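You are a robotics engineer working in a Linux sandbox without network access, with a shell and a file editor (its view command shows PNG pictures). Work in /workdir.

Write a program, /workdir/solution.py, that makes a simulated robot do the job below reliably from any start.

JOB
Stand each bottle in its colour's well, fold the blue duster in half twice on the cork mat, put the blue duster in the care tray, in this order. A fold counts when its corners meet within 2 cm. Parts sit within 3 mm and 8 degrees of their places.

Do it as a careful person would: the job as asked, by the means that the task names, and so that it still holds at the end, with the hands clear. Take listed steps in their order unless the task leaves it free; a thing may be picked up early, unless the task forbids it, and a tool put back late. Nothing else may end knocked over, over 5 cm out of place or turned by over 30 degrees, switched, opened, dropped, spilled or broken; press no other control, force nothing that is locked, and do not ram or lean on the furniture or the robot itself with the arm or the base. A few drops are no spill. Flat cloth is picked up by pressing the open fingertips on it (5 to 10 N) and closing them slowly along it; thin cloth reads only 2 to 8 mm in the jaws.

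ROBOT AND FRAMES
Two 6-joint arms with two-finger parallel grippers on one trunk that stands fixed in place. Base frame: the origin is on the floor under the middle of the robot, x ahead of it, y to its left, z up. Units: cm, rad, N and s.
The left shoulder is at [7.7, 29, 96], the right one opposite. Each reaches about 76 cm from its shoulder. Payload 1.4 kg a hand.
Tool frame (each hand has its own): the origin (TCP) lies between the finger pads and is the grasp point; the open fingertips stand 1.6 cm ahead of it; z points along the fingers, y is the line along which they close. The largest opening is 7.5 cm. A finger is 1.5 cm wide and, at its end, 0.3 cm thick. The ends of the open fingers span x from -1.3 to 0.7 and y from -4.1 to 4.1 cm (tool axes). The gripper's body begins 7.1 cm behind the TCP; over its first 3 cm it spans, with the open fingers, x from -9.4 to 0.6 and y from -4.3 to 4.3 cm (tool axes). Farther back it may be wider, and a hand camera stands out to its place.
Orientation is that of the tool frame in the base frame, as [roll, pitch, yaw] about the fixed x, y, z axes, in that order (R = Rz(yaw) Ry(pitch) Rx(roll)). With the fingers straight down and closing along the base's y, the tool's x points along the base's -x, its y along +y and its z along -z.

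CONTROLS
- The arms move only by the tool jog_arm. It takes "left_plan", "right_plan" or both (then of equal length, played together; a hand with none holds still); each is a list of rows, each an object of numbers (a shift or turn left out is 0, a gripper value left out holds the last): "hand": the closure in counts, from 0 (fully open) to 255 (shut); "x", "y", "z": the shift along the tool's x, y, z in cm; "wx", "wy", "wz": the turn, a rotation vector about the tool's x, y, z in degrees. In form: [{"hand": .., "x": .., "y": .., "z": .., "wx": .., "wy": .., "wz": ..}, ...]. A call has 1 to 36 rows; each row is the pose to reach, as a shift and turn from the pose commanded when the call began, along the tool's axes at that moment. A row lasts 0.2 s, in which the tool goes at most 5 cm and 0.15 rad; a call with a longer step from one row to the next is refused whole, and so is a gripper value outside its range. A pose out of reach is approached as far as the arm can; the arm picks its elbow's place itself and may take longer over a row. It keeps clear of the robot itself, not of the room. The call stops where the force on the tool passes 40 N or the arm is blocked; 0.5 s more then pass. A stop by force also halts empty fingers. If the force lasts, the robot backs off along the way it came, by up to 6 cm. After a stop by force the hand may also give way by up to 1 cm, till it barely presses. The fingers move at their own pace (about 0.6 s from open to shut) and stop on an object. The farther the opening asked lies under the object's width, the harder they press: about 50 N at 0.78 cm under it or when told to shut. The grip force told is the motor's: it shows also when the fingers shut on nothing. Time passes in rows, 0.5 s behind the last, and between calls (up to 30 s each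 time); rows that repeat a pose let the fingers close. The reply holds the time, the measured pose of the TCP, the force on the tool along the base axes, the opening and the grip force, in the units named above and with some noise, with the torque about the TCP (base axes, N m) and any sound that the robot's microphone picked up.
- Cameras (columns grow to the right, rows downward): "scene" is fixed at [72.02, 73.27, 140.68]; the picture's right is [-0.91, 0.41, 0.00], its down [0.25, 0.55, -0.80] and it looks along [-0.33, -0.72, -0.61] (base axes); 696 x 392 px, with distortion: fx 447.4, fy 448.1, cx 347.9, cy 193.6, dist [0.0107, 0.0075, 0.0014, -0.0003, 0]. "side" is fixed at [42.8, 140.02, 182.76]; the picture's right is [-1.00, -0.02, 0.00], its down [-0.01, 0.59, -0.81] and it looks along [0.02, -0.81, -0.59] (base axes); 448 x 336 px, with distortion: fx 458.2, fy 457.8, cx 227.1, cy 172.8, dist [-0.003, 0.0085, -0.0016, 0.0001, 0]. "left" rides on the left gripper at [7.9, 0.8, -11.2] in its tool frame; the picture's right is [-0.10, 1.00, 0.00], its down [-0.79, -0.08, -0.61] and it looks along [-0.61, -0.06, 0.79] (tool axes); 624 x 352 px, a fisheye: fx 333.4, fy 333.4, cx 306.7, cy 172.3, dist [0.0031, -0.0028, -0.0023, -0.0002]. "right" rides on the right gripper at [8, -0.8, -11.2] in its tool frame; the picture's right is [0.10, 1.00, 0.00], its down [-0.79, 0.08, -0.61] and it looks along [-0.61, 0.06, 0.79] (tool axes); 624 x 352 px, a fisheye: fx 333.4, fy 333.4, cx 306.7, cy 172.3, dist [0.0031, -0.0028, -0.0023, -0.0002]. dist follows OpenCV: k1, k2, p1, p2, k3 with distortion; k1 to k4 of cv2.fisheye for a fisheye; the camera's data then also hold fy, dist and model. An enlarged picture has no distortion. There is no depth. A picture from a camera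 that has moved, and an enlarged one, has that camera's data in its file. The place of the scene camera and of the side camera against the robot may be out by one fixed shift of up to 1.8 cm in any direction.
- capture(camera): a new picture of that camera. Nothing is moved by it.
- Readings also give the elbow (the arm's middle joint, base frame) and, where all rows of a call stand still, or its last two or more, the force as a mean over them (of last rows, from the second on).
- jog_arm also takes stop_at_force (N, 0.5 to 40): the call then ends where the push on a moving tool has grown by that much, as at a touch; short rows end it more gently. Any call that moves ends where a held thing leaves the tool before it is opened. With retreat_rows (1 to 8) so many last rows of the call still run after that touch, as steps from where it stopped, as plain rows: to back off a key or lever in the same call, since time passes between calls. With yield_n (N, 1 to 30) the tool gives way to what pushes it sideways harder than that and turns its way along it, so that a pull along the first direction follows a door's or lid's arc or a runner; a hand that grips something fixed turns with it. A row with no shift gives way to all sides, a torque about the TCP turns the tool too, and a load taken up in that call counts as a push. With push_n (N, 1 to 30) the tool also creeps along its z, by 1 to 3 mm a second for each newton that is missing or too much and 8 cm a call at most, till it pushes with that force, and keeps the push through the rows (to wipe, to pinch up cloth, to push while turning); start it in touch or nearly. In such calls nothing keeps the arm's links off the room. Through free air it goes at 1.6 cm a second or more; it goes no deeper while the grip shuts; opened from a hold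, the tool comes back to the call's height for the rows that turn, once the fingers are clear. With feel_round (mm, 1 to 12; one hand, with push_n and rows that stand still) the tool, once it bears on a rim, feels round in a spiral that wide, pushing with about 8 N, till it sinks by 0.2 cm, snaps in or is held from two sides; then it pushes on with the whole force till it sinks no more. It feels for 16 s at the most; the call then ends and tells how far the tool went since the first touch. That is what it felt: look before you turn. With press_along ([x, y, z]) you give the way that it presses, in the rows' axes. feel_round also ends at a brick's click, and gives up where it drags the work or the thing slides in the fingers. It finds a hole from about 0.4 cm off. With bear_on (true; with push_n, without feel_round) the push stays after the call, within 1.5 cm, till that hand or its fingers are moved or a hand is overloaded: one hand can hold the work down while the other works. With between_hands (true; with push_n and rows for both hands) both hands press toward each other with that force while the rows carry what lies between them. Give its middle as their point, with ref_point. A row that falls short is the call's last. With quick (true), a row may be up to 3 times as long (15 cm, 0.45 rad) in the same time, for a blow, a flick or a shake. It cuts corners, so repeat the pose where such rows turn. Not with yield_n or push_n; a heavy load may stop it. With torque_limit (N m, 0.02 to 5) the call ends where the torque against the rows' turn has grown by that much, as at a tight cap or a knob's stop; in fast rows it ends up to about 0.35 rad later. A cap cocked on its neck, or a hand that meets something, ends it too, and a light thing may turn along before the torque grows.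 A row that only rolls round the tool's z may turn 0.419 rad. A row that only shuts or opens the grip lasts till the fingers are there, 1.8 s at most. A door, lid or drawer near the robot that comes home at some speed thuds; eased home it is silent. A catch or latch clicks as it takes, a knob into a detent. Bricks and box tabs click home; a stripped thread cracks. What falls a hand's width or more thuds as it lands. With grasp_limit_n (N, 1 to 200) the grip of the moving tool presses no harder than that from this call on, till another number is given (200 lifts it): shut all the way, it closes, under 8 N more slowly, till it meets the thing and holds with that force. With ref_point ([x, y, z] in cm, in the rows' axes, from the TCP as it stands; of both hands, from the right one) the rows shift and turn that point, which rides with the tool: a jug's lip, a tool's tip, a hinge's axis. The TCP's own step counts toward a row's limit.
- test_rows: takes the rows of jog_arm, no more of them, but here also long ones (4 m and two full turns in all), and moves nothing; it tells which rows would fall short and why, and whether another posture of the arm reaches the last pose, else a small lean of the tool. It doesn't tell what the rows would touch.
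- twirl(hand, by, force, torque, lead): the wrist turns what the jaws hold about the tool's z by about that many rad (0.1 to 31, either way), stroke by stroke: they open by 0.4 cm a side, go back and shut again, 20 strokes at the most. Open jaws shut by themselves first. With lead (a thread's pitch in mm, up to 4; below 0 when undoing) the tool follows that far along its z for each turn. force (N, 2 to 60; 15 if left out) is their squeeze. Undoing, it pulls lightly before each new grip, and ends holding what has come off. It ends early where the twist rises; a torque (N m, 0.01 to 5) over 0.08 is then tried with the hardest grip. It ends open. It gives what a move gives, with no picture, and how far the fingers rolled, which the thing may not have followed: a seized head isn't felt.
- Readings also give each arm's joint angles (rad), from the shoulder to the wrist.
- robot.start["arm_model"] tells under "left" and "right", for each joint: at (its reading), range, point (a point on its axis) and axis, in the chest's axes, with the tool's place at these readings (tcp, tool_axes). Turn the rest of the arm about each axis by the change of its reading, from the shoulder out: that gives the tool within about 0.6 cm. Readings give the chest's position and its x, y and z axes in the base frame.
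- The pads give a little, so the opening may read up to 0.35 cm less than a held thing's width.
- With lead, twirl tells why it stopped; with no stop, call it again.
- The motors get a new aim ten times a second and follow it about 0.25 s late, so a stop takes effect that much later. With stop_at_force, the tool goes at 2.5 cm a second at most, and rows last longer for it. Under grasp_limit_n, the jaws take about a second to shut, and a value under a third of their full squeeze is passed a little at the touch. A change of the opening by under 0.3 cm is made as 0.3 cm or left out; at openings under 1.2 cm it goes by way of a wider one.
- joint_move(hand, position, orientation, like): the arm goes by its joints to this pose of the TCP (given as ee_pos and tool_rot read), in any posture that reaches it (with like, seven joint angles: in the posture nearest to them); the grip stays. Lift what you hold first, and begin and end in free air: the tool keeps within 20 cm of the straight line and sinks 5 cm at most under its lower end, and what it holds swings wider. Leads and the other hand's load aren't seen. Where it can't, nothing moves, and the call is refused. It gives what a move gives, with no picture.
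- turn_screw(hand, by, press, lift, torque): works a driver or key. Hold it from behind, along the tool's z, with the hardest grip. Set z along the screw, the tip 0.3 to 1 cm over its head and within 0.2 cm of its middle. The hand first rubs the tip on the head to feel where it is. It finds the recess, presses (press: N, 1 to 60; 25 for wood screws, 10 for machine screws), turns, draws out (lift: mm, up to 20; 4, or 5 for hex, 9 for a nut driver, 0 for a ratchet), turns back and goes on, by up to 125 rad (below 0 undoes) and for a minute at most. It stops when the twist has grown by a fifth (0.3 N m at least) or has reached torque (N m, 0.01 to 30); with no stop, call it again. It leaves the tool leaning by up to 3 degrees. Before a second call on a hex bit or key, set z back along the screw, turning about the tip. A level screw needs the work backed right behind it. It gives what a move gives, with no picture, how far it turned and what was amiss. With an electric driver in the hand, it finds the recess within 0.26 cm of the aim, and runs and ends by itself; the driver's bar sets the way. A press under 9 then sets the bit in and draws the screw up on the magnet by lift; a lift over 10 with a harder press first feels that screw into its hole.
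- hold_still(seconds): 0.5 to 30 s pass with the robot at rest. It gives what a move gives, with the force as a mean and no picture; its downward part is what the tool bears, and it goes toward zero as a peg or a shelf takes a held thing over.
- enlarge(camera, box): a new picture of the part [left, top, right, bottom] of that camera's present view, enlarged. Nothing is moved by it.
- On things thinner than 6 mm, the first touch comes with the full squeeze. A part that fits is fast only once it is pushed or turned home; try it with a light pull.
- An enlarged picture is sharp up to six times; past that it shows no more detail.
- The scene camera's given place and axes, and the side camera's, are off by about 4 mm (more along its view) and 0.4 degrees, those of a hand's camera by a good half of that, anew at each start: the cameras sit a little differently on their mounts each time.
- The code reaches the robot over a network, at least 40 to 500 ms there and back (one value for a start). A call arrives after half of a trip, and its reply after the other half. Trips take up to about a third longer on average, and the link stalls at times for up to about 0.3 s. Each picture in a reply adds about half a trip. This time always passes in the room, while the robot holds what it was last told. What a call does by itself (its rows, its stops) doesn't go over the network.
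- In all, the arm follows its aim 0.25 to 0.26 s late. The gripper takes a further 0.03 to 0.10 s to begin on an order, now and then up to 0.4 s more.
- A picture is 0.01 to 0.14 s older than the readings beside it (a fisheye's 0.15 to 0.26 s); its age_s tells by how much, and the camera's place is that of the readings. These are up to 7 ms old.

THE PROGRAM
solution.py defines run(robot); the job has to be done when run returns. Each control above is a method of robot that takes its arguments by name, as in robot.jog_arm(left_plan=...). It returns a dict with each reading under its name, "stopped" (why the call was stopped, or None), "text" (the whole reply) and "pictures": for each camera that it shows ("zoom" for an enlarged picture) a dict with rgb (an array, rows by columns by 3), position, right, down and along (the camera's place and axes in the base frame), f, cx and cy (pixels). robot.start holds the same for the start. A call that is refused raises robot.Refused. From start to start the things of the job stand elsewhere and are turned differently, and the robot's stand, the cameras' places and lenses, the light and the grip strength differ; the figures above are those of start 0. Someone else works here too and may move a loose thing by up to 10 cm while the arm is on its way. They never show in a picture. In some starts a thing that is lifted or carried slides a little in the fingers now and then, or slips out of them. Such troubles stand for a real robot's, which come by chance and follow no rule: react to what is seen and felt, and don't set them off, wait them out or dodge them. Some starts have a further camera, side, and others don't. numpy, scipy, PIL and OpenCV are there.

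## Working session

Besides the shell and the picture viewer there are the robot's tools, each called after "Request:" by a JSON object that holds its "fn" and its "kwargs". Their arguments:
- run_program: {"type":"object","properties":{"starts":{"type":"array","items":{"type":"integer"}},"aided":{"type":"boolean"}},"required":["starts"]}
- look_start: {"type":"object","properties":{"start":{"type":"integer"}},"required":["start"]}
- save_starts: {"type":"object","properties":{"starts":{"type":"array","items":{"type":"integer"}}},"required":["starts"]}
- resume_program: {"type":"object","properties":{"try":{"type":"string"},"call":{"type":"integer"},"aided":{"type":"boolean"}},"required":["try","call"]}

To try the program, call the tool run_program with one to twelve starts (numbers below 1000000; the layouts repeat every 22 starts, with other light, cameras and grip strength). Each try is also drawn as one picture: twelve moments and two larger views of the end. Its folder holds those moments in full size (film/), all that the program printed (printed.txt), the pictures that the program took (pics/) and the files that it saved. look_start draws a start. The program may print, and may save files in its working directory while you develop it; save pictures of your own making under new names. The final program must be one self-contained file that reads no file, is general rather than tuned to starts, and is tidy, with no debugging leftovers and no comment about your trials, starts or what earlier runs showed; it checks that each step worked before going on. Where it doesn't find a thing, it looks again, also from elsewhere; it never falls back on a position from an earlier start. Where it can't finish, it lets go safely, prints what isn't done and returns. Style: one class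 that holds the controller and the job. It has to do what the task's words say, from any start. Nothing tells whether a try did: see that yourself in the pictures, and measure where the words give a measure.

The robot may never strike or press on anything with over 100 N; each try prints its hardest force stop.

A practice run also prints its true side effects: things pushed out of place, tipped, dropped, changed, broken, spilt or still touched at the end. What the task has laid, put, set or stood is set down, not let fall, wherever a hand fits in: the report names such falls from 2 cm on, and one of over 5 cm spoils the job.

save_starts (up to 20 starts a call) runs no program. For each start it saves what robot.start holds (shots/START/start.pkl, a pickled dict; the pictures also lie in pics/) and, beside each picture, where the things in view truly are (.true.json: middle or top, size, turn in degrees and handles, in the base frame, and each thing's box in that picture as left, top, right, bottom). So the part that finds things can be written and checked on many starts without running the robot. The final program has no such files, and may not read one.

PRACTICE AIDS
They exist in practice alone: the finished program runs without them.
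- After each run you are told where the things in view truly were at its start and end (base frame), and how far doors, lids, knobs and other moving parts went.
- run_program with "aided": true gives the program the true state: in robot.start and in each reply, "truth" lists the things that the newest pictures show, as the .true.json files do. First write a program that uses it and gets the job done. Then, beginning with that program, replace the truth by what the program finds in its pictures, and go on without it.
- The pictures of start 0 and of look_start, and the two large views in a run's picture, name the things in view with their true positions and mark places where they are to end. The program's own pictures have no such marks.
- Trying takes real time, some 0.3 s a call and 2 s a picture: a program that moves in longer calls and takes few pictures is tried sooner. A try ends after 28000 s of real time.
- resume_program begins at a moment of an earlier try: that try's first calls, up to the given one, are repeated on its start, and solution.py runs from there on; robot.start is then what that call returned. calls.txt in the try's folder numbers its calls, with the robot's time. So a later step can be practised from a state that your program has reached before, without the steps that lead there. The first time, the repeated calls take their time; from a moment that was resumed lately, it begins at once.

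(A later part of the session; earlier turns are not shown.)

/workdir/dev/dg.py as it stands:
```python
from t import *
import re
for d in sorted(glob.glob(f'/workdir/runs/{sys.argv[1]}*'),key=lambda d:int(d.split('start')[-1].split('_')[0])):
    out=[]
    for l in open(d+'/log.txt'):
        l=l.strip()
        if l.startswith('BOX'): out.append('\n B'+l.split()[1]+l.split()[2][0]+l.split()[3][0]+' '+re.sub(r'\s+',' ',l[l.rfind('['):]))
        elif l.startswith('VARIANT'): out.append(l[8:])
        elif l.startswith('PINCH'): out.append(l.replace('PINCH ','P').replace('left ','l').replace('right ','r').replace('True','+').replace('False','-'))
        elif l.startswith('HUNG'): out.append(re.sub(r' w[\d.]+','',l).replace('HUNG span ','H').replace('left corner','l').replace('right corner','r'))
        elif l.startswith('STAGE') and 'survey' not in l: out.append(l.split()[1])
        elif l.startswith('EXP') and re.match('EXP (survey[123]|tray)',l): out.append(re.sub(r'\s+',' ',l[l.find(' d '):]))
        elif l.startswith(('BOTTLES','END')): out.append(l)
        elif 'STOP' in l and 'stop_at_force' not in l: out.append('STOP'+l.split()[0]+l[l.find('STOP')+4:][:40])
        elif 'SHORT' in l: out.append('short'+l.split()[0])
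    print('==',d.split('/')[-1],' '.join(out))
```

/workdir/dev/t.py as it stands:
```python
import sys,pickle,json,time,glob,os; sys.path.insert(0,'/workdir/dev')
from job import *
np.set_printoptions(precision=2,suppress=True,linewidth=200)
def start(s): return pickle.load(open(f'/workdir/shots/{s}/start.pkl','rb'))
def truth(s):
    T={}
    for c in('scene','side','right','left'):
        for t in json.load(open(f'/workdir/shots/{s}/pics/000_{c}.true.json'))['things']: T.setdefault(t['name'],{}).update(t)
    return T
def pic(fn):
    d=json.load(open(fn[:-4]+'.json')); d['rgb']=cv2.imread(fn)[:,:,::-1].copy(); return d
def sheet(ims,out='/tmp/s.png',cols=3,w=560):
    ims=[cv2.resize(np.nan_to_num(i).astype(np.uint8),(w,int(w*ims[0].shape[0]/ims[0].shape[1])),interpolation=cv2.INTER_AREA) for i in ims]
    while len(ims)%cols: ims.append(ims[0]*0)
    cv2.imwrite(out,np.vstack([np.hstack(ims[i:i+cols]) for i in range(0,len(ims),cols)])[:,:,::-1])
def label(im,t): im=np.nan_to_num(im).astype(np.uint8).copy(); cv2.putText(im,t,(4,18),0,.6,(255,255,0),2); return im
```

```bash
cd /workdir/dev && python3 dg.py 089 | cut -c1-220 | head -230
```

```text
== 089_start132 {} 
 B0NN [ 8.98 17.66] 0.77 P+ rw0.18 P+ lw0.29 H31.0 l1 d2.7 r3 d2.7 
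 B0lN [14.54 24.19] 0.72 P+ rw0.15 H16.2 l1 d2.7 r0 d0.6 
 B0rN [22.62 19.37] 0.91 P+ lw0.15 H27.5 l3 d1.0 r0 d0.6 laid0 
 B0N0 [29.23 29.51] 1.00 P- lw4.51 rw4.51 
 B0N0 [29.2 29.37] 1.00 P- lw4.51 rw4.51 
 B0N0 [29.21 29.38] 1.00 P- lw4.51 rw4.51 
 B0N0 [29.22 29.4 ] 1.00 P- lw4.51 rw4.51 
 B0N0 [29.22 29.42] 1.00 P- lw4.51 rw4.51 
 B0N0 [29.21 29.41] 1.00 P- lw4.51 rw4.51 
 B0N0 [29.22 29.42] 1.00 P- lw4.51 rw4.51 
 B0N0 [29.22 29.44] 1.00 P- lw4.51 rw4.51 
 B0N0 [29.22 29.43] 1.00 P- lw4.51 rw4.51 
 B0N0 [29.21 29.39] 1.00 P- lw4.51 rw4.51 
 B0N0 [29.21 29.38] 1.00 P- lw4.51 rw4.51 
 B0N0 [29.21 29.38] 1.00 P- lw4.51 rw4.51
== 089_start133 {rims: ((2.20, 0, 0.30, 16), (2.60, 0, 0.30, 16), (2.00, 1.50, 0.30, 6))} 
 B0NN [10.82 19.27] 0.84 P+ rw0.17 P+ lw0.32 H33.6 l1 d3.0 r3 d1.3 
 B0lN [16.66 26.08] 0.74 P+ rw0.17 H23.3 l1 d2.7 r2 d0.9 
 B0rN [25.18 23.18] 0.95 P+ lw0.17 H27.1 l3 d1.0 r2 d0.9 laid0 
 B0N0 [29.27 29.3 ] 1.00 P+ lw0.21 rw0.21 pinched1 hung1 
 B1N1 [14.07 29.55] 1.01  d [ 0.6 0.6 28.8 29.1 29.2 29.5] 3D [ 0.6 29.5] P+ rw0.17 P+ lw0.17 thin short#125 P+ lw0.17 thin P- lw4.48 thin 
 B1N1 [14.25 28.81] 0.99  d [ 0.6 1.9 27.2 27.6 28.8 29.2] 3D [ 2. 29.2] P+ rw0.17 P- lw3.18 thin P- lw3.6 thin P- lw4.48 thin 
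 B1N1 [14.42 28.88] 0.99  d [ 0.5 1.8 27.4 27.9 28.9 29.4] 3D [ 1.8 29.4] P+ rw0.17 P- lw3.18 thin P- lw3.6 thin P- lw4.48 thin 
 B1N1 [14.42 28.97] 0.99  d [ 0.4 1.8 27.5 27.9 29. 29.4] 3D [ 1.8 29.4] P+ rw0.17 P- lw3.18 thin P- lw3.6 thin P- lw4.48 thin 
 B1N1 [14.4 29. ] 0.99  d [ 0.4 1.7 27.5 27.9 29. 29.4] 3D [ 1.7 29.4] P+ rw0.17 P- lw3.18 thin short#246 P+ lw0.21 thin P- lw4.51 thin
== 089_start134 {lean0: 0.30, rims: ((1.00, 2.00, 0.25, 6), (3.00, 0, 0.40, 6), (2.00, 1.50, 0.30, 6))} 
 B0NN [ 9.18 21.09] 0.83 P+ rw0.18 P+ lw0.18 H29.9 l1 d4.8 r3 d5.5 
 B0lN [22.03 24.03] 0.70 P+ rw0.15 H19.0 l1 d5.9 r2 d0.7 short#63 
 B0rN [24.83 28.97] 0.94 short#68 
 B0NN [26.2 29.31] 0.98 P- rw0.0 P+ lw0.18 H0.0 l0 d1.5 
 B0lN [22.46 13.6 ] 0.85 P- rw0.0 P+ rw0.26 H28.4 l0 d1.6 r2 d7.5 laid0 
 B0NN [26.73 24.38] 0.70 P+ rw0.18 P+ lw0.11 H32.1 l0 d1.7 r2 d7.6 
 B0lN [25.9 23.2] 0.78 P+ rw0.15 H26.9 l0 d2.1 r3 d0.8
== 089_start135 {rims: ((2.40, 0, 0.20, 6), (2.60, 0, 0.30, 6), (2.00, 1.50, 0.30, 6))} 
 B0NN [16.75 14.17] 0.79 P+ rw0.17 P+ lw0.56 H33.2 l1 d2.7 r3 d0.5 
 B0lN [21.5 26.53] 0.74 P+ rw0.14 H20.4 l1 d2.9 r2 d0.2 
 B0rN [25.57 28.84] 0.95 
 B0NN [28.22 28.99] 0.93 P+ rw0.22 P+ lw0.14 H26.5 l0 d1.2 r3 d1.0 laid0 
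 B0N0 [29.18 29.24] 1.00 short#95 short#96 P- lw5.96 ironed P- rw6.58 ironed 
 B0N0 [29.34 29.47] 0.99 P+ lw0.22 rw0.25 pinched1 hung1 
 B1N1 [14.37 28.75] 0.98  d [ 0.8 2.7 27.9 28.7 28.8 29.6] 3D [ 2.7 29.6] P+ rw0.17 P+ lw0.2 thin P+ lw0.2 thin P+ lw0.17 thin 
 B1NN [14.41 27.43] 0.98  d [ 0.2 2.1 27. 27.2 28. 28.2] 3D [ 2.2 28.2] P+ rw0.22 P+ lw0.2 H27.4 l1 d13.0 r2 d11.7
== 089_start136 {} 
 B0NN [ 8.34 19.78] 0.90 P- lw0.0 
 B0NN [ 9.13 20.67] 0.91 P+ lw0.19 H0.0 l1 d5.7 
 B0lN [14.28 10.99] 0.90 P+ rw0.17 H22.3 l1 d5.7 r2 d8.1 
 B0rN [18.05 29.17] 0.93 P+ lw0.24 H34.9 l0 d0.5 r2 d7.6 
 B0lN [23.64 27.73] 0.71 P+ rw0.19 H28.2 l0 d0.8 r1 d0.7 laid0 
 B0N0 [28.45 29.3 ] 0.98 P+ lw0.22 rw0.22 pinched1 hung1 
 B1N1 [14.5 29.51] 1.00  d [ 1.2 2. 28.8 28.9 29.5 29.5] 3D [ 2. 29.5] P- rw0.0 
 B1N1 [14.87 29.4 ] 0.99  d [ 0.7 2. 28.3 28.6 29. 29.2] 3D [ 2. 29.2] STOP#145 stopped in row 3 (right hand): the held P- rw0.0 
 B1N1 [14.79 29.08] 1.00  d [ 0.6 2. 28.1 28.4 28.8 29. ] 3D [ 2. 29.] P- rw0.0 
 B1N1 [14.75 29.06] 1.00  d [ 0.7 2. 28.2 28.4 28.9 29. ] 3D [ 2. 29.] P+ rw0.19 P- lw3.98 thin P- lw3.7 thin P- lw4.49 thin STOP#210 stopped in row 5 (left hand): the arm w 
 B1NN [14.98 28.45] 0.98  d [ 0.6 2.2 28.2 28.5 29. 29.3] 3D [ 2.3 29.3] P+ rw0.29 P+ lw0.19 H28.5 l3 d11.4 r1 d12.6
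== 089_start137 {lean0: 0.30, rims: ((2.20, 0, 0.30, 16), (2.60, 0, 0.30, 16), (2.00, 1.50, 0.30, 6))} 
 B0NN [ 8.15 19.34] 0.91 P+ rw0.54 P+ lw0.14 H34.4 l1 d1.6 r3 d8.4 
 B0lN [15.9 31.24] 0.70 P- rw0.0 P+ rw0.14 H25.3 l1 d1.7 r0 d0.5 
 B0rN [25.62 29.41] 1.00 
 B0NN [26.1 29.24] 0.99 P+ rw0.29 P+ lw0.18 H25.7 l2 d1.5 r3 d0.2 laid0 
 B0N0 [29.42 29.41] 1.00 P- rw6.59 ironed 
 B0N0 [29.54 29.38] 1.01 P+ lw0.22 rw0.22 pinched1 hung1 
 B1N1 [14. 29.6] 1.02  d [ 0.4 0.7 28.7 28.9 28.9 29.1] 3D [ 1. 29.1] P+ rw0.22 short#176 P+ lw0.18 thin P+ lw0.22 thin P- lw0.04 thin STOP#204 stopped in row 10 (right hand): the arm 
 B1N1 [14.74 28.92] 0.97  d [ 0.9 2.1 25.8 26.4 27.7 28.3] 3D [ 2.2 28.3] P+ rw0.18 short#233 short#235 P- lw0.0 thin short#237 short#244 P+ lw0.14 thin P- lw4.46 thin 
 B1N1 [14.67 28.68] 0.98  d [ 0.6 2.4 27.2 27.3 29. 29.2] 3D [ 2.5 29.2] P+ rw0.18 short#283 short#285 P+ lw0.18 thin P- lw3.56 thin P- lw4.46 thin
== 089_start138 {rims: ((1.00, 2.00, 0.25, 6), (3.00, 0, 0.40, 6), (2.00, 1.50, 0.30, 6))} 
 B0NN [ 8.61 20. ] 0.87 P+ rw0.21 P+ lw0.28 H29.0 l1 d2.6 r3 d6.5 
 B0lN [17.66 13.86] 0.84 P+ rw0.17 H18.1 l1 d3.0 r0 d0.7 
 B0rN [21.6 20.74] 0.89 P+ lw0.17 H25.2 l3 d0.2 r0 d0.7 laid0 
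 B0N0 [29.24 29.35] 1.00 P- lw6.61 ironed 
 B0N0 [29.37 29.31] 1.00 P+ lw0.24 rw0.17 pinched1 hung1 
 B1N1 [14.17 29.53] 1.01  d [ 0.4 0.8 28.8 29. 29.2 29.4] 3D [ 0.9 29.4] P+ rw0.17 P- lw3.99 thin P- lw3.99 thin P- lw4.48 thin 
 B1N1 [14.29 29.25] 1.00  d [ 0.4 0.7 28.6 28.9 29. 29.3] 3D [ 0.8 29.3] P+ rw0.17 P- lw3.99 thin P- lw3.99 thin P- lw4.48 thin 
 B1N1 [14.47 29.15] 1.00  d [ 0.3 0.6 28.5 28.8 28.9 29.2] 3D [ 0.7 29.2] P+ rw0.17 short#189 P- lw0.0 thin P- lw3.99 thin P- lw4.51 thin 
 B1N1 [14.6 29.2] 0.98  d [ 0.5 0.6 28.7 29.1 29.2 29.6] 3D [ 0.8 29.6] P+ rw0.17 P- lw3.99 thin P- lw3.99 thin P- lw4.51 thin short#231 short#232 
 B1N1 [15.03 28.83] 0.99  d [ 0.5 0.5 28.5 28.9 29. 29.4] 3D [ 0.8 29.4] P+ rw0.14 short#252 P- lw0.0 thin short#261 P+ lw0.17 thin P+ lw0.17 thin 
 B1N1 [14.6 29.2] 0.98  d [ 0.3 2. 27.5 27.7 29.3 29.5] 3D [ 2. 29.5] P+ rw0.17 P- lw3.99 thin P- lw3.99 thin P- lw4.51 thin
== 089_start139 {rims: ((2.40, 0, 0.20, 6), (2.60, 0, 0.30, 6), (2.00, 1.50, 0.30, 6))} 
 B0NN [11.45 21.03] 0.81 P+ rw0.17 P+ lw0.2 H35.2 l1 d3.5 r3 d1.1 
 B0lN [25.25 25.38] 0.86 P- rw0.0 P+ rw0.17 H23.7 l1 d3.9 r2 d1.7 
 B0rN [23.72 29.24] 0.94 
 B0NN [24.11 29.04] 0.93 P+ rw0.23 P+ lw0.12 H25.7 l0 d1.1 r3 d1.8 
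 B0lN [25.3 29.27] 0.97 
 B0NN [25.01 29.5 ] 0.99 P+ rw0.17 P+ lw0.17 H26.0 l1 d3.0 r2 d2.6 laid0 
 B0N0 [29.18 29.58] 1.00 P- rw6.6 ironed 
 B0N0 [29.22 29.2 ] 1.00 P+ lw0.2 rw0.2 pinched1 hung1 
 B1N1 [14.43 29.6 ] 1.01  d [ 0.8 1.6 28. 28.2 28.8 29.1] 3D [ 1.7 29.1] P+ rw0.17 P- lw3.45 thin P- lw3.45 thin P- lw4.55 thin 
 B1N1 [14.58 28.5 ] 0.97  d [ 0.8 1.5 27.6 27.9 28.6 29. ] 3D [ 1.6 29. ] P- rw0.0 
 B1N1 [14.56 28.6 ] 0.96  d [ 0.8 1.5 27.6 28. 28.6 29.1] 3D [ 1.6 29.1] P- rw0.0
== 089_start140 {lean0: 0.30} 
 B0NN [ 8.8 21.61] 0.86 P+ rw0.21 P+ lw0.28 H26.4 l1 d6.4 r3 d4.3 
 B0lN [16.21 23.63] 0.80 P- rw0.0 P+ rw0.17 H16.4 l1 d6.0 r0 d1.2 
 B0rN [23.82 19.77] 0.91 P+ lw0.17 H26.2 l3 d0.9 r0 d1.1 laid0 
 B0N0 [29.53 29.45] 1.00 P- lw6.54 ironed 
 B0N0 [29.49 29.45] 1.00 P+ lw0.21 rw0.21 pinched1 hung1 
 B1N1 [14.47 29.52] 1.00  d [ 0.7 1.5 28.8 28.9 29.3 29.5] 3D [ 1.5 29.5] P+ rw0.24 P- lw0.0 thin P- lw3.81 thin P- lw4.51 thin 
 B1N1 [14.07 28.87] 0.97  d [ 0.5 2.4 27.4 27.7 29. 29.3] 3D [ 2.4 29.3] P+ rw0.21 P- lw3.99 thin P- lw3.71 thin P- lw4.51 thin 
 B1NN [14.4 28.4] 0.95  d [ 0.6 2.3 26.8 27.2 28.3 28.7] 3D [ 2.4 28.8] P+ rw0.17 P+ lw0.24 H28.0 l2 d10.9 r1 d12.5
== 089_start141 {rims: ((2.20, 0, 0.30, 16), (2.60, 0, 0.30, 16), (2.00, 1.50, 0.30, 6))} 
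 B0NN [ 7.45 21.1 ] 0.86 P+ rw0.2 P+ lw0.57 H29.4 l1 d2.5 r3 d4.4 
 B0lN [23.97 22.27] 0.68 P- rw0.0 P+ rw0.15 H22.4 l1 d2.9 r0 d0.5 
 B0rN [20.98 22.68] 0.88 P+ lw0.17 H25.1 l3 d0.2 r0 d0.5 laid0 
 B0N0 [29.02 29.17] 1.00 P+ lw0.2 rw0.2 pinched1 hung1 
 B1N1 [13.85 29.61] 1.00  d [ 0.9 2.5 26.8 27. 28.9 29. ] 3D [ 2.7 29. ] P+ rw0.18 P- lw3.16 thin P- lw3.57 thin P- lw4.47 thin 
 B1N1 [14.52 28.74] 0.98  d [ 0.9 2.2 26.8 27.1 28.9 29.1] 3D [ 2.3 29.1] P- rw0.0 
 B1N1 [14.54 28.82] 1.00  d [ 0.8 2. 26.7 26.9 28.7 28.8] 3D [ 2.2 28.8] P- rw0.0 
 B1N1 [14.67 28.88] 0.99  d [ 0.8 1.9 26.7 26.9 28.6 28.7] 3D [ 2.1 28.7] P- rw0.0 
 B1N1 [14.65 28.88] 1.00  d [ 0.9 1.5 27. 27.2 28.5 28.7] 3D [ 1.7 28.7] P- rw0.0 
 B1N1 [14.67 28.9 ] 1.00  d [ 0.8 1.5 27.1 27.3 28.5 28.7] 3D [ 1.7 28.7] P- rw0.0
== 089_start142 {rims: ((1.00, 2.00, 0.25, 6), (3.00, 0, 0.40, 6), (2.00, 1.50, 0.30, 6))} 
 B0NN [ 8.19 19.87] 0.79 P+ rw0.23 P+ lw0.43 H34.2 l1 d1.3 r3 d1.6 
 B0lN [14.75 29.64] 0.74 P+ rw0.2 H22.9 l1 d1.6 r0 d0.3 
 B0rN [23.89 27.4 ] 0.93 P+ lw0.2 H26.3 l3 d1.5 r0 d0.3 laid0 
 B0N0 [29.27 29.31] 1.00 P+ lw0.23 rw0.2 pinched1 hung1 
 B1N1 [14.2 29.6] 1.01  d [ 1.3 1.6 28.2 28.8 29.5 30.1] 3D [ 1.7 30.1] P+ rw0.17 P- lw3.97 thin P- lw3.97 thin P- lw4.47 thin 
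 B1N1 [14.7 28.6] 0.97  d [ 1.3 1.5 28.1 28.6 29.4 29.9] 3D [ 1.5 29.9] P+ rw0.2 P- lw3.97 thin P- lw3.97 thin P- lw4.47 thin 
 B1N1 [14.45 28.94] 0.99  d [ 1.3 1.3 28. 28.6 29.2 29.8] 3D [ 1.4 29.8] P+ rw0.2 P- lw3.97 thin P- lw3.97 thin P- lw4.47 thin 
 B1N1 [14.44 28.98] 0.98  d [ 1.2 1.4 27.9 28.6 29.2 29.9] 3D [ 1.4 29.9] P+ rw0.2 P- lw3.97 thin P- lw3.97 thin P- lw4.47 thin 
 B1N1 [14.47 29.18] 0.97  d [ 1.2 1.3 27.9 28.7 29.1 29.9] 3D [ 1.3 29.9] P+ rw0.2 P- lw3.97 thin P- lw3.97 thin P- lw4.47 thin
== 089_start153 {lean0: 0.30, rims: ((2.40, 0, 0.20, 6), (2.60, 0, 0.30, 6), (2.00, 1.50, 0.30, 6))} 
 B0NN [11.89 21.31] 0.88 P+ rw0.19 P+ lw0.22 H29.6 l1 d5.5 r3 d4.4 
 B0lN [22.63 26.14] 0.70 P- rw0.0 P- rw0.0 
 B0NN [24.07 27.32] 0.69 P+ rw0.16 P+ lw0.19 H39.4 l1 d2.6 r3 d1.3 
 B0lN [20.77 26.9 ] 0.77 P+ rw0.16 H23.0 l1 d2.5 r0 d1.8 
 B0rN [28.35 24.5 ] 0.86 P+ lw0.16 H26.7 l3 d1.0 r0 d2.0 laid0 
 B0N0 [28.35 29.38] 0.98 P- lw6.56 ironed 
 B0N0 [29.32 29.53] 1.00 P+ lw0.22 rw0.22 pinched1 hung1 
 B1N1 [14.17 29.72] 1.01  d [ 0.8 2.1 28.1 28.3 29.4 29.6] 3D [ 2.1 29.6] P+ rw0.19 P- lw0.0 thin short#193 short#195 P- lw0.06 thin P- lw4.45 thin short#203 
 B1N1 [14.8 28.73] 1.01  d [ 1.3 1.7 26.8 27.6 27.6 28.4] 3D [ 1.7 28.4] P- rw0.0 
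 B1N1 [14.72 28.99] 1.00  d [ 1. 1.7 26.5 27.3 27.3 28.1] 3D [ 1.7 28.1] STOP#228 stopped in row 11 (right hand): the for P- rw0.0 
 B1N1 [14.73 28.82] 1.01  d [ 1. 1.7 26.5 27.3 27.3 28.1] 3D [ 1.7 28.1] P+ rw0.16 P+ lw0.19 thin P+ lw0.19 thin P+ lw0.16 thin
```

```bash
cd /workdir && grep -E "seen|stances|BOX|tip off|pressed|lifted" runs/089_start132/printed.txt | sed -n 25,45p | cut -c1-200; echo; grep -E "seen|stances|BOX|tip off|pressed|lifted|EXP|CHECK" runs/089_start142/printed.txt | sed -n 38,70p | cut -c1-200; echo;  grep -E "seen|stances|BOX|tip off|pressed|lifted|EXP|CHECK" runs/089_start133/printed.txt | sed -n 38,80p | cut -c1-200
```

```text
(no output)
```

```bash
cd /workdir && cat src/00_head.py src/20_outline.py && cat dev/harness.py && cat dev/ex.py
```

```text
"""Stand three bottles in their wells, fold the duster twice on the cork mat, put it in the tray.

Lengths are in cm and angles in rad unless a name says otherwise. All places are in a world
frame that is tied to the cork mat: its edges locate the fixed cameras and calibrate both arms.
"""
import itertools
import time
from types import SimpleNamespace

import cv2
import numpy as np
from scipy import ndimage
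from scipy.optimize import least_squares
from scipy.spatial.transform import Rotation

HANDS = ("left", "right")
SIDES = {"left": 1, "right": -1}
UP = np.array([0.0, 0.0, 1.0])
AHEAD = np.array([1.0, 0.0])
DOWN = np.diag([-1.0, 1.0, -1.0])
SQUARE = np.array([[-0.5, -0.5], [0.5, -0.5], [0.5, 0.5], [-0.5, 0.5]])

# The gripper.
FULL_OPENING = 7.5
FINGERTIP = np.array([0.2, 0.0, 1.6])
STEADYING_TIME = 0.35  # s: a hand camera's picture is older than the readings
# Balls (x, y, z, radius in tool axes) that hold the hand behind its fingers, camera included.
HAND_BALLS = np.array([
    [-2, -2.2, -8.6, 2.7], [-2, 2.2, -8.6, 2.7], [-7, -2.2, -8.6, 2.7], [-7, 2.2, -8.6, 2.7],
    [-4.4, 0, -12.5, 3.8], [-4.4, 0, -17, 4.2], [-9, 0, -17, 3.8],
    [1.5, 0, -12, 1.1], [3.5, 0, -12, 1.1], [5.5, 0, -12, 1.1], [8.2, 0, -11.7, 2.0]])
# The same for one finger, with y counted from its pad.
FINGER_BALLS = np.array([[0, 0.2, 0.9, 0.7], [-0.8, 0.4, -1, 1.1], [-1.8, 0.7, -3.2, 1.6],
                         [-2.5, 1.0, -5.6, 2.1], [-6, 1.0, -5.8, 2.0]])

# Balls at the corners by which the arms meet each other: in the axes of the tool, of the wrist's
# last and first link, and of the forearm.
TOOL_CORNERS = np.array([[-0.8, 3.6, 0.5, 0.5], [0, 5.3, -2.5, 0.5], [-1.4, 6.4, -8.8, 0.1],
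                         [-5.1, 7.0, -6.2, 0.4], [-9.6, 5.8, -6.3, 0.5], [-9.2, 1.9, -9.9, 0.3],
                         [0, 1.4, -9.4, 0.4]])
ARM_CORNERS = (
    np.r_[TOOL_CORNERS, TOOL_CORNERS * [1, -1, 1, 1],
          [[-4.4, 0, -11.4, 1.7], [-4.7, 0, -15.9, 3], [1.4, 0, -12.3, 0.6], [5, 0, -12.8, 0.4],
           [9, 0, -12.2, 0.9]]],
    np.array([[-1.2, 0, -1.4, 2.9]]),
    np.array([[-7.1, 0, 0.5, 3.1], [-6.8, 0, -2.3, 3], [1.2, 0, -1.4, 2.5]]),
    np.array([[0.2, 0, 0.6, 4.8], [-0.4, 0, -3.5, 3.8], [-0.4, 0, -8.7, 2.5], [-0.9, 0, -13.8, 2.7],
              [0, 0, -19.7, 4], [0, 2.2, -24, 5], [0, -2.2, -24, 5]]))

# How far out from a shoulder and how far up a hand camera meets the shelf and the arm's column.
SHELF_CORNER, COLUMN_CORNER = (12.0, -7.0), (8.0, 9.0)

HANDS_APART = 2.5
SPARE_MARGINS = np.array([0.1] * 6 + [0.15, 0.2, 0.2])
WRIST_GIVE = 0.001  # rad for each N cm on the wrist's pitch joint

# Sizes of the things of the job.
MAT_SIDE, MAT_THICKNESS = 42.0, 0.3
COLOURS = ("red", "yellow", "green")
BOTTLE_RADIUS, BOTTLE_HEIGHT, LABEL_SPAN = 1.78, 10.8, (2.5, 7.5)
CAP_RADIUS, CAP_SPAN, CAP_MIDDLE = 1.04, (8.95, 10.75), 9.85
RING_RADII = 2.07, 2.8
TRAY_SIZE, TRAY_HEIGHT, TRAY_FLOOR = np.array([29.6, 23.6]), 3.0, 0.6
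BED_SIDE, WELLS_FROM_TRAY_MIDDLE, WELLS_FROM_TRAY_BED = 22.0, 11.6, 14.6

# How a bottle is handled: height of the grip on it, opening of the fingers, their force in N,
# the hand's distance for a last look, and the lift that clears the tray's rim.
BOTTLE_GRASP_HEIGHT, BOTTLE_OPENING, BOTTLE_GRIP, STAND_OFF, CARRY_HEIGHT = 5.8, 6.0, 40, 8.5, 4.0
FLATTEST_HOLD, LONGEST_SLIDE, SWING_HEIGHT = 0.8, 1.5, 13.0

# The duster's side, the cells of its map, and the push in N for a pinch.
DUSTER_SIDE, HALF_SIDE, SIZE_TOLERANCE, MAP_STEP = 29.7, 14.7, 1.2, 0.2
PINCH_FORCE = 7
TWO_LAYERS = 0.27

# Ways of the fingertips that draw the hanging duster out: distances ahead and heights.
DRAW_BY_EDGE = (-6, 27), (2, 21.5), (14, 10), (21, 4.5), (25, 3)
DRAW_BY_DIAGONAL = (-5, 21), (3, 16), (12, 7), (18, 3)
DRAW_BACK = (31.5, 33), (31.5, 28.5), (24.5, 21.5), (13.5, 10.5), (6, 4.5), (1.5, 2.6)
DRAW_BY_CORNER = (-3, 35), (6, 30), (18, 19), (25, 10)

# Spread of an arm's errors: joint offsets, sag of three joints, base shift, base turn,
# shift and turn of the hand camera on its mount.
ARM_SPREAD = np.r_[[0.035] * 6, [0.01] * 3, [2.0] * 3, [0.015] * 3, [0.2] * 3, [0.005] * 3]
CAMERA_SPREAD = np.r_[[1.0] * 3, [0.007] * 3]


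class Unfinished(Exception):
    """A step of the job could not be done."""


# ---------------------------------------------------------------- the duster's outline

def make_map(grid, mask, unseen, views):
    """The duster seen from above: its area, outline and the corners of that outline."""
    depth = MAP_STEP * ndimage.gaussian_filter(
        ndimage.distance_transform_edt(mask) - ndimage.distance_transform_edt(~mask), 1)

    def depth_at(points):
        cells = np.moveaxis((points - grid[0, 0])[..., ::-1] / MAP_STEP, -1, 0)
        return ndimage.map_coordinates(depth, cells.reshape(2, -1), order=1,
                                       mode="nearest").reshape(cells.shape[1:])

    contour = max(cv2.findContours(mask.astype(np.uint8), cv2.RETR_EXTERNAL,
                                   cv2.CHAIN_APPROX_NONE)[0], key=len)
    outline = grid[0, 0] + MAP_STEP * contour[::-1, 0]
    ahead, behind = (np.roll(outline, steps, 0) - outline for steps in (-11, 11))
    angles = np.arctan2((across(ahead) * behind).sum(1), (ahead * behind).sum(1)) % (2 * np.pi)
    angles = ndimage.gaussian_filter1d(angles, 1.5, mode="wrap")
    sharpest = angles == ndimage.minimum_filter1d(angles, 21, mode="wrap")
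    hidden = unseen & (abs(depth + 0.7) < 0.25)
    cut_off = ndimage.uniform_filter(1.0 * hidden, 15)[contour[::-1, 0, 1], contour[::-1, 0, 0]] > 0.06
    return SimpleNamespace(
        grid=grid, mask=mask, views=views, depth_at=depth_at, outline=outline, angles=angles,
        tips=np.flatnonzero(sharpest & (angles < 2.6) & ~cut_off), middle=grid[mask].mean(0),
        area=mask.sum() * MAP_STEP ** 2, hidden=hidden.sum() * MAP_STEP ** 2 / 0.5)


def scoop(rim, inward, bite, width, facing=None, step=0.0, end=0.0, lead=0.0, sight=5):
    """A pinch at the rim: one finger holds the cloth down, the other comes from the bare mat.

    For several layers that one is kept lower by `step`, and the first may push the top layer back
    by `lead` before. With an `end` wider than `width` the second strokes outward instead."""
    return SimpleNamespace(anchor=rim + bite * inward, inward=inward, width=width, end=end, facing=facing,
                           slide=1.0, step=step, lead=lead, push=PINCH_FORCE - (step > 0), sight=sight)


def ridge(place, along, width=4.5, facing=None, sight=17):
    """A pinch inside the outline: both fingers slide, and push up a ridge between them."""
    return SimpleNamespace(anchor=place, inward=across(along), width=width, end=0.0, facing=facing,
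                           slide=0.0, step=0.0, lead=0.0, push=PINCH_FORCE, sight=sight)


def spot_at_tip(duster, tip, bite):
    """A pinch along the middle of a tip of the outline."""
    point = duster.outline[tip]
    inward = unit(duster.grid[duster.mask & (norm(duster.grid - point) < 5)].mean(0) - point)
    return scoop(point, inward, bite, bite + 1.2)


def tips_by(duster, cost):
    """The tips of the outline, in the order of a cost of their places and of their bluntness."""
    costs = cost(duster.outline[duster.tips]) + 4 * np.maximum(duster.angles[duster.tips] - 1.8, 0)
    return [tip for tip_cost, tip in sorted(zip(costs, duster.tips)) if tip_cost < costs.min() + 6]


def box_of(duster):
    """The rectangle round the duster: its sides' ways and lengths, how well it is filled, and a
    function that gives its points by their shares of the way ahead and to the left."""
    angle = wrap(np.radians(cv2.minAreaRect(duster.outline.astype(np.float32))[2]), np.pi / 2)
    ways = np.array([direction(angle), across(direction(angle))])
    low, high = np.percentile(duster.outline @ ways.T, [8, 92], axis=0)
    return SimpleNamespace(ahead=ways[0], left=ways[1], size=high - low,
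                           filled=duster.area / np.prod(high - low),
                           at=lambda *shares: (low + shares * (high - low)) @ ways)


def shortfall(duster, box, shares):
    """How far the outline stays behind a corner of its box, and the way in from that corner."""
    inward = unit(np.array([box.ahead, box.left]).T @ (0.5 - np.array(shares)))
    return ((duster.outline - box.at(*shares)) @ inward).min(), inward


def folds_shown(box):
    """How many neat folds in half a box round the duster tells of, or None."""
    for folds, size in ((0, [DUSTER_SIDE - 0.2] * 2), (1, [HALF_SIDE, DUSTER_SIDE]), (2, [HALF_SIDE] * 2)):
        if box.filled > 0.955 and (abs(box.size - size) < SIZE_TOLERANCE).all():
            return folds
    return None
import sys,pickle,time,traceback,os; sys.path.insert(0,'/workdir/dev')
from job import *
np.set_printoptions(precision=2,suppress=True,linewidth=200)
def fmt(v):
    if isinstance(v,(float,np.floating)): return f'{v:.2f}'
    if isinstance(v,dict): return '{'+', '.join(f'{k}: {fmt(x)}' for k,x in v.items())+'}'
    if isinstance(v,(tuple,list)): return '('+', '.join(fmt(x) for x in v)+')'
    return str(v)
class Spy:
    def __init__(s,robot,n=0):
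        s.r=robot; s.start=robot.start; s.Refused=robot.Refused; s.n=n; s.truth={}; s.f=open('log.txt','w'); s.t=0; s.see(robot.start); s.calls=[('start',{},{k:v for k,v in robot.start.items() if k!='pictures'})]
    def see(s,rep):
        for t in rep.get('truth') or []: s.truth[t['name']]=dict(s.truth.get(t['name'],{}),**t,n=s.n)
    def __getattr__(s,name):
        def call(**k):
            s.n+=1
            rep=getattr(s.r,name)(**k); s.see(rep); s.t=rep.get('t',s.t)
            s.calls.append((name,k,{a:b for a,b in rep.items() if a!='pictures'}))
            if name in('capture','enlarge'): s.f.write(f"  #{s.n} {name} {k['camera']}\n")
            else:
                hs=[h for h in HANDS if h+'_plan' in k or k.get('hand')==h] or HANDS
                o={a:b for a,b in k.items() if not a.endswith('_plan') and a!='press_along'}
                s.f.write(f"  #{s.n} t{rep.get('t')} {name} n={len(k.get(hs[0]+'_plan',[]))} {o or ''} "+' | '.join(f"{h[0]} {rep[h+'_ee_pos']} F{rep[h+'_contact_force']} w{rep[h+'_gripper_width']}" for h in hs)+(f" STOP {rep['stopped']}" if rep.get('stopped') else '')+''.join(' SHORT '+l[:5]+l[l.find('(row'):][:110] for l in rep['text'].split('\n') if 'out of reach' in l)+''.join(' LEANT '+l[:150] for l in rep['text'].split('\n') if 'leant' in l)+''.join(' SND '+l for l in rep['text'].split('\n') if 'sound' in l.lower() or 'hear' in l.lower())+'\n')
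            s.f.flush(); return rep
        return call
class Dev(CareKitJob):
    def note(s,*v):
        s.robot.f.write(' '.join(fmt(x) for x in v)+'\n'); s.robot.f.flush()
    def T(s,name,key='centre'):
        return np.array(s.robot.truth[name][key],float)+s.off
    def get_bearings(s):
        super().get_bearings()
        s.off=s.mat-np.array(s.robot.truth['cork mat']['top']) if 'cork mat' in s.robot.truth else np.zeros(3)
    def corners(s,say=True):
        t=s.robot.truth['blue duster']; k=np.array(t['own_corners'])+s.off
        if say: s.note('TRUE corners',(k-s.mat).round(1).tolist(),'open',t.get('lies_open'),'top',t.get('top_z'),'sides',norm(k-np.roll(k,-1,0)).round(1),'n',t['n'])
        return k
    def look_at_duster(s,*a,**k):
        m=super().look_at_duster(*a,**k)
        if m is not None and 'blue duster' in s.robot.truth:
            s.note('MAP',s.robot.n,'area',m.area,'hidden',m.hidden); s.dump_map(m,s.corners())
        elif m is not None: s.note('MAP',s.robot.n,'area',m.area,'hidden',m.hidden); s.dump_map(m,None)
        return m
    def dump_map(s,m,k):
        tops=[np.nan_to_num(sample(v.rgb,project(v,at_height(plane_grid(m.grid[170,170],34,.1),s.mat[2]+.1)))).clip(0,255).astype(np.uint8) for v in m.views]
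        s.last_map=f'map{s.robot.n:03d}.pkl'
        pickle.dump(dict(mask=np.packbits(m.mask),unseen=np.packbits(m.mask),shape=m.mask.shape,mat=np.r_[m.grid[170,170],s.mat[2]],corners=k,cams=[(v.name,v.position) for v in m.views],tops=[cv2.imencode('.jpg',t,[1,95])[1] for t in tops],truth=s.robot.truth.get('blue duster')),open(f'map{s.robot.n:03d}.pkl','wb'))
    def planned(s,m,spots):
        d=pickle.load(open(s.last_map,'rb')); d['spots']={**d.get('spots',{}),**{h:dict(vars(p),place=p.anchor-p.inward*p.width/2) for h,p in spots.items()}}; pickle.dump(d,open(s.last_map,'wb'))
    def grips(s,tag,hands):
        if 'blue duster' not in s.robot.truth: return
        k=s.corners(False)
        s.note(tag,*[f"{h} w{s.opening(h)} corner{norm(k-s.tip(h)).argmin()} d{norm(k-s.tip(h)).min():.1f}" for h in hands])
    def pinch(s,spots,*a,**k):
        ok=super().pinch(spots,*a,**k); s.note('PINCH',ok,*[f'{h} w{s.opening(h)}' for h in spots]); return ok
    def snap(s,name='scene',hands=HANDS,drop=36):
        p=np.array([s.tip(h) for h in hands]); s.look_closer(name,np.r_[p+[0,5,5],p+[0,-5,5],p+[0,5,-drop],p+[0,-5,-drop]])
    def hang(s,*a):
        r=super().hang(*a); s.grips('HUNG span %.1f'%r,a[0]); return r
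    def stage(s,name,cam='scene',at=None,size=MAT_SIDE):
        at=s.tray.bed if name in('in3','done3') else at
        s.look_closer(cam,at_height(rectangle(s.mat if at is None else at,0,size),s.mat[2]))
        s.note('STAGE',name,s.robot.n,*[(s.tip(h)-s.mat).round(1) for h in HANDS])
        if 'blue duster' in s.robot.truth: s.spread4(name)
    def peek(s,h,p):
        s.views[h].tool=s.reading(h); s.look_closer(h,at_height(rectangle(p-2,0,11),s.mat[2])); s.note('STAGE peek',s.robot.n)
    def short(s,box,shares,short,tag):
        if 'blue duster' not in s.robot.truth: return
        k=s.corners(False); c=box.at(*shares); j=norm(k[:,:2]-c).argmin(); o=k[(j+2)%4]; sg=np.array(shares)*2-1
        d=(c-k[j,:2])@np.array([box.ahead,box.left]).T*sg
        s.note('CURL','NF'[shares[0]]+'RL'[shares[1]],f'c{j}',tag,'seen',short,'true',d.round(1),'z',k[j,2]-s.mat[2],'diag',norm((k[j]-o)[:2]))
    def spread4(s,tag):
        k=s.corners(False); iu=np.triu_indices(4,1); d=norm(k[:,None,:2]-k[None,:,:2]); d3=norm(k[:,None]-k[None])
        s.note('EXP',tag,(k-s.mat).round(1).tolist(),'d',np.sort(d[iu]).round(1),'3D',np.sort(d3[iu]).round(1)[[1,5]])
    def save(s,tag=''):
        d={k:v for k,v in s.__dict__.items() if k!='robot' and not callable(v)}
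        d=pickle.loads(pickle.dumps(d))
        for v in list(d['views'].values()): v.rgb=v.rgb.astype(np.float16)
        for l in d['edges_seen'].values():
            for v,e in l:
                if not any(v is w for w in d['views'].values()): v.rgb=None
        d['state']={k:v for k,v in d['state'].items() if k!='pictures'}
        pickle.dump((d,s.robot.n,s.robot.truth),open(f'ck{s.robot.n}{tag}.pkl','wb')); s.note('CHECKPOINT',s.robot.n,tag)
def restore(cls,fn,robot=None):
    d,n,truth=pickle.load(open(fn,'rb')); j=cls.__new__(cls); j.__dict__.update(d)
    for v in j.views.values(): v.rgb=v.rgb.astype(np.float32)
    if not hasattr(j,'mounts'): j.mounts={h:(j.views[h].given[0]-j.views[h].tool[0])@j.views[h].tool[1] for h in HANDS}
    if robot is not None: j.robot=Spy(robot,n); j.robot.truth={**truth,**j.robot.truth}; j.state=robot.start if 'left_ee_pos' in robot.start else j.state
    else: j.robot=SimpleNamespace(truth=truth,f=sys.stdout,n=n)
    return j
def guarded(job,f):
    t=time.time()
    try: f(); job.note('END ok',job.robot.t,time.time()-t)
    except Exception: job.note(traceback.format_exc()); print(traceback.format_exc()[-70:])
    pickle.dump(job.robot.calls,open('calls.pkl','wb'))

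def resume(cls,robot,table):
    st=int(os.getcwd().split('start')[-1].split('_')[0]); return restore(cls,'/workdir/runs/'+table[st],robot)

def start_no(): return int(os.getcwd().split('start')[-1].split('_')[0])

def pop():
    q=open('/workdir/queue.txt').read().strip().split('\n'); open('/workdir/queue.txt','w').write('\n'.join(q[1:])+'\n'); return eval(q[0])

def close(j,h,tag,size=5):
    p=j.tip(h); ax=j.pose(h)[1]; j.views[h].tool=j.reading(h)
    pic=j.robot.enlarge(camera=h,box=[200,90,420,214]) if h=='left' else j.robot.enlarge(camera=h,box=[196,90,416,214])
    k=j.corners(False); d=k-p; near=np.argsort(norm(d)); near=[i for i in near if norm(d[i])<7]
    u=unit(ax[:2,1]); j.note('STAGE',tag,'w',j.opening(h),'tip',(p-j.mat).round(1),*[f'c{i} y{d[i,:2]@u:.1f} x{d[i,:2]@across(u):.1f} z{k[i,2]-j.mat[2]:.1f}' for i in sorted(near)])
from t import *
import re
from callpics import fit
ims=[]
for r in sys.argv[1].split(','):
    d=glob.glob(f'/workdir/runs/{r}*')[0]; print('==',d[-11:]); L=open(d+'/log.txt').read().split('\n')
    fs=[f for f in sorted(glob.glob(d+'/pics/*.png'),key=lambda f:int(os.path.basename(f).split('_')[0])) if not os.path.basename(f).startswith('000')]
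    pics=[i for i,l in enumerate(L) if re.match(r'  #\d+ (enlarge|capture)',l)]; fs=fs[-len(pics):]
    for i,l in enumerate(L):
        if re.match(r'VARIANT|GRIP|HUNG|EXP|PINCH|pressed|stances|Trace|\w*Error',l): print(l.strip()[:170])
        elif 'STOP' in l or 'SHORT' in l: print(l.split()[0],l[max(l.find('STOP'),l.find('SHORT')):][:110].strip())
        if l.startswith('STAGE') and (len(sys.argv)<4 or l.split()[1] in sys.argv[3].split(',')): ims.append((d.split('/')[-1][:3]+' '+l.split()[1],fs[pics.index(max(p for p in pics if p<i))]))
cols=int(sys.argv[2]); w=1400//cols; asp=float(os.environ.get("A",.62))
sheet([label(fit(np.clip(pic(f)['rgb']*1.3,0,255).astype(np.uint8),w,int(w*asp)),t) for t,f in ims],cols=cols,w=w)
```

```bash
cd /workdir && grep -E "seen|stances|BOX|tip off|pressed|lifted" runs/089_start132/log.txt | sed -n 22,36p | cut -c1-200; echo; grep -E "seen|stances|BOX|tip off|pressed|lifted|CHECK" runs/089_start142/log.txt | sed -n 34,56p | cut -c1-200; echo;  grep -E "seen|stances|BOX|tip off|pressed|lifted|CHECK" runs/089_start133/log.txt | sed -n 34,70p | cut -c1-200
```

```text
pressed left [-0.45 -0.07 -0.14]
lifted 0.15 [-0.57  0.16  2.04]
BOX 0 None 0 [-18.6  -19.72] 2.60 [29.23 29.51] 1.00
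stances {left: [  0.   0. -87.], right: [ 2. 23. 85.]} 0.32 -87.40 92.60
seen left [0.  0.2] 0.08 0.16 0.00
seen right [0.  0.2] 1.50 1.56 0.07
BOX 0 None 0 [-18.67 -19.61] 2.32 [29.2  29.37] 1.00
stances {left: [  0.  -0. -88.], right: [ 2. 23. 86.]} 0.30 -87.68 92.32
seen left [0.  0.4] 0.08 0.29 0.00
seen right [0. 0.] 1.41 1.41 0.07
BOX 0 None 0 [-18.65 -19.64] 2.39 [29.21 29.38] 1.00
stances {left: [  0.  -0. -88.], right: [ 2. 22. 86.]} 0.30 -87.61 92.39
seen left [0.  0.4] 0.08 0.29 0.00
seen right [0. 0.] 1.43 1.43 0.08
BOX 0 None 0 [-18.61 -19.68] 2.53 [29.22 29.4 ] 1.00

BOX 1 None 1 [ -6.84 -19.43] 0.00 [14.2 29.6] 1.01
CHECKPOINT 117 
stances {right: [ 1. 31. 89.]} 0.03 90.00
seen right [0. 1.] 0.37 0.65 0.00
tip off right [-0.14  0.07  0.92] [0.01 0.55 1.56]
pressed right [-0.6   1.8   0.63]
lifted 0.17 [-0.17  1.35  1.22]
stances {right: [11. 34. 93.], left: [ -0.  -4. -90.]} 0.01 -90.00
seen left [-0.8  0. ] 1.09 1.45 0.06
stances {right: [ 21.  31. 100.], left: [ -0.   4. -88.]} 0.03 -90.00
seen left [-0.6  0.2] 1.04 1.26 0.06
stances {right: [ 21.  31. 100.], left: [  0.  -0. -90.]} 0.00 -90.00
seen left [-0.6  0.2] 1.07 1.39 0.06
BOX 1 None 1 [ -7.36 -18.91] 0.90 [14.7 28.6] 0.97
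CHECKPOINT 144 
stances {right: [ 0. 29. 90.]} 0.03 90.90
seen right [0. 1.] 0.42 0.72 0.00
tip off right [-0.01  0.02  1.05] [0.   0.51 1.57]
pressed right [-0.5   1.28  0.51]
lifted 0.20 [-0.39  0.94  1.15]
stances {right: [ 9. 32. 92.], left: [  0.  -3. -89.]} 0.00 -89.10
seen left [-1.  -0.4] 1.27 1.63 0.05
stances {right: [17. 32. 99.], left: [ -0.   4. -88.]} 0.04 -89.10

BOX 1 None 1 [-17.6  -19.97] 0.86 [14.07 29.55] 1.01
CHECKPOINT 100 
stances {right: [ 0. 31. 90.]} 0.03 90.86
seen right [-0.2  0.8] 0.38 0.66 0.00
tip off right [0.04 0.09 0.86] [0.   0.54 1.57]
pressed right [-0.66  1.55  0.22]
lifted 0.17 [-0.43  1.14  0.98]
stances {right: [18. 30. 95.], left: [  0.  -1. -89.]} 0.03 -89.14
seen left [-0.6  0. ] 0.94 1.18 0.05
tip off left [0.01 0.11 0.93] [-0.   -0.02 -1.56]
pressed left [ 1.33 -0.07 -0.09]
lifted 0.17 [0.95 0.07 0.13]
stances {right: [21. 28. 99.], left: [ -0.   3. -88.]} 0.02 -89.14
seen left [-0.4  0. ] 0.93 1.00 0.05
tip off left [-0.14  0.08  0.74] [-0.    0.06 -1.53]
pressed left [1.64 0.02 0.59]
lifted 0.17 [0.38 0.59 1.37]
stances {right: [22. 28. 99.], left: [  0.  -0. -89.]} 0.00 -89.14
seen left [-0.4  0.4] 1.08 1.17 0.05
BOX 1 None 1 [-17.41 -19.51] 1.85 [14.25 28.81] 0.99
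CHECKPOINT 141 
stances {right: [-0. 30. 91.]} 0.03 91.85
seen right [0.  0.8] 0.55 0.79 0.00
tip off right [-0.03  0.09  0.85] [-0.01  0.52  1.59]
pressed right [-0.57  0.39  0.24]
lifted 0.17 [-0.29  0.2   1.23]
stances {right: [ 15.  29. 100.], left: [ -0.   3. -87.]} 0.04 -88.15
seen left [-0.6 -0.2] 1.18 1.46 0.05
stances {right: [ 19.  27. 106.], left: [ -0.   4. -87.]} 0.03 -88.15
seen left [-0.4 -0.2] 1.20 1.47 0.06
stances {right: [ 19.  28. 106.], left: [  0.  -0. -88.]} 0.00 -88.15
seen left [-0.6  0. ] 1.26 1.48 0.06
BOX 1 None 1 [-17.84 -19.55] 1.71 [14.42 28.88] 0.99
CHECKPOINT 170 
stances {right: [-0. 29. 91.]} 0.03 91.71
seen right [0.  0.6] 0.43 0.61 0.00
tip off right [-0.08  0.05  0.94] [-0.01  0.51  1.59]
```

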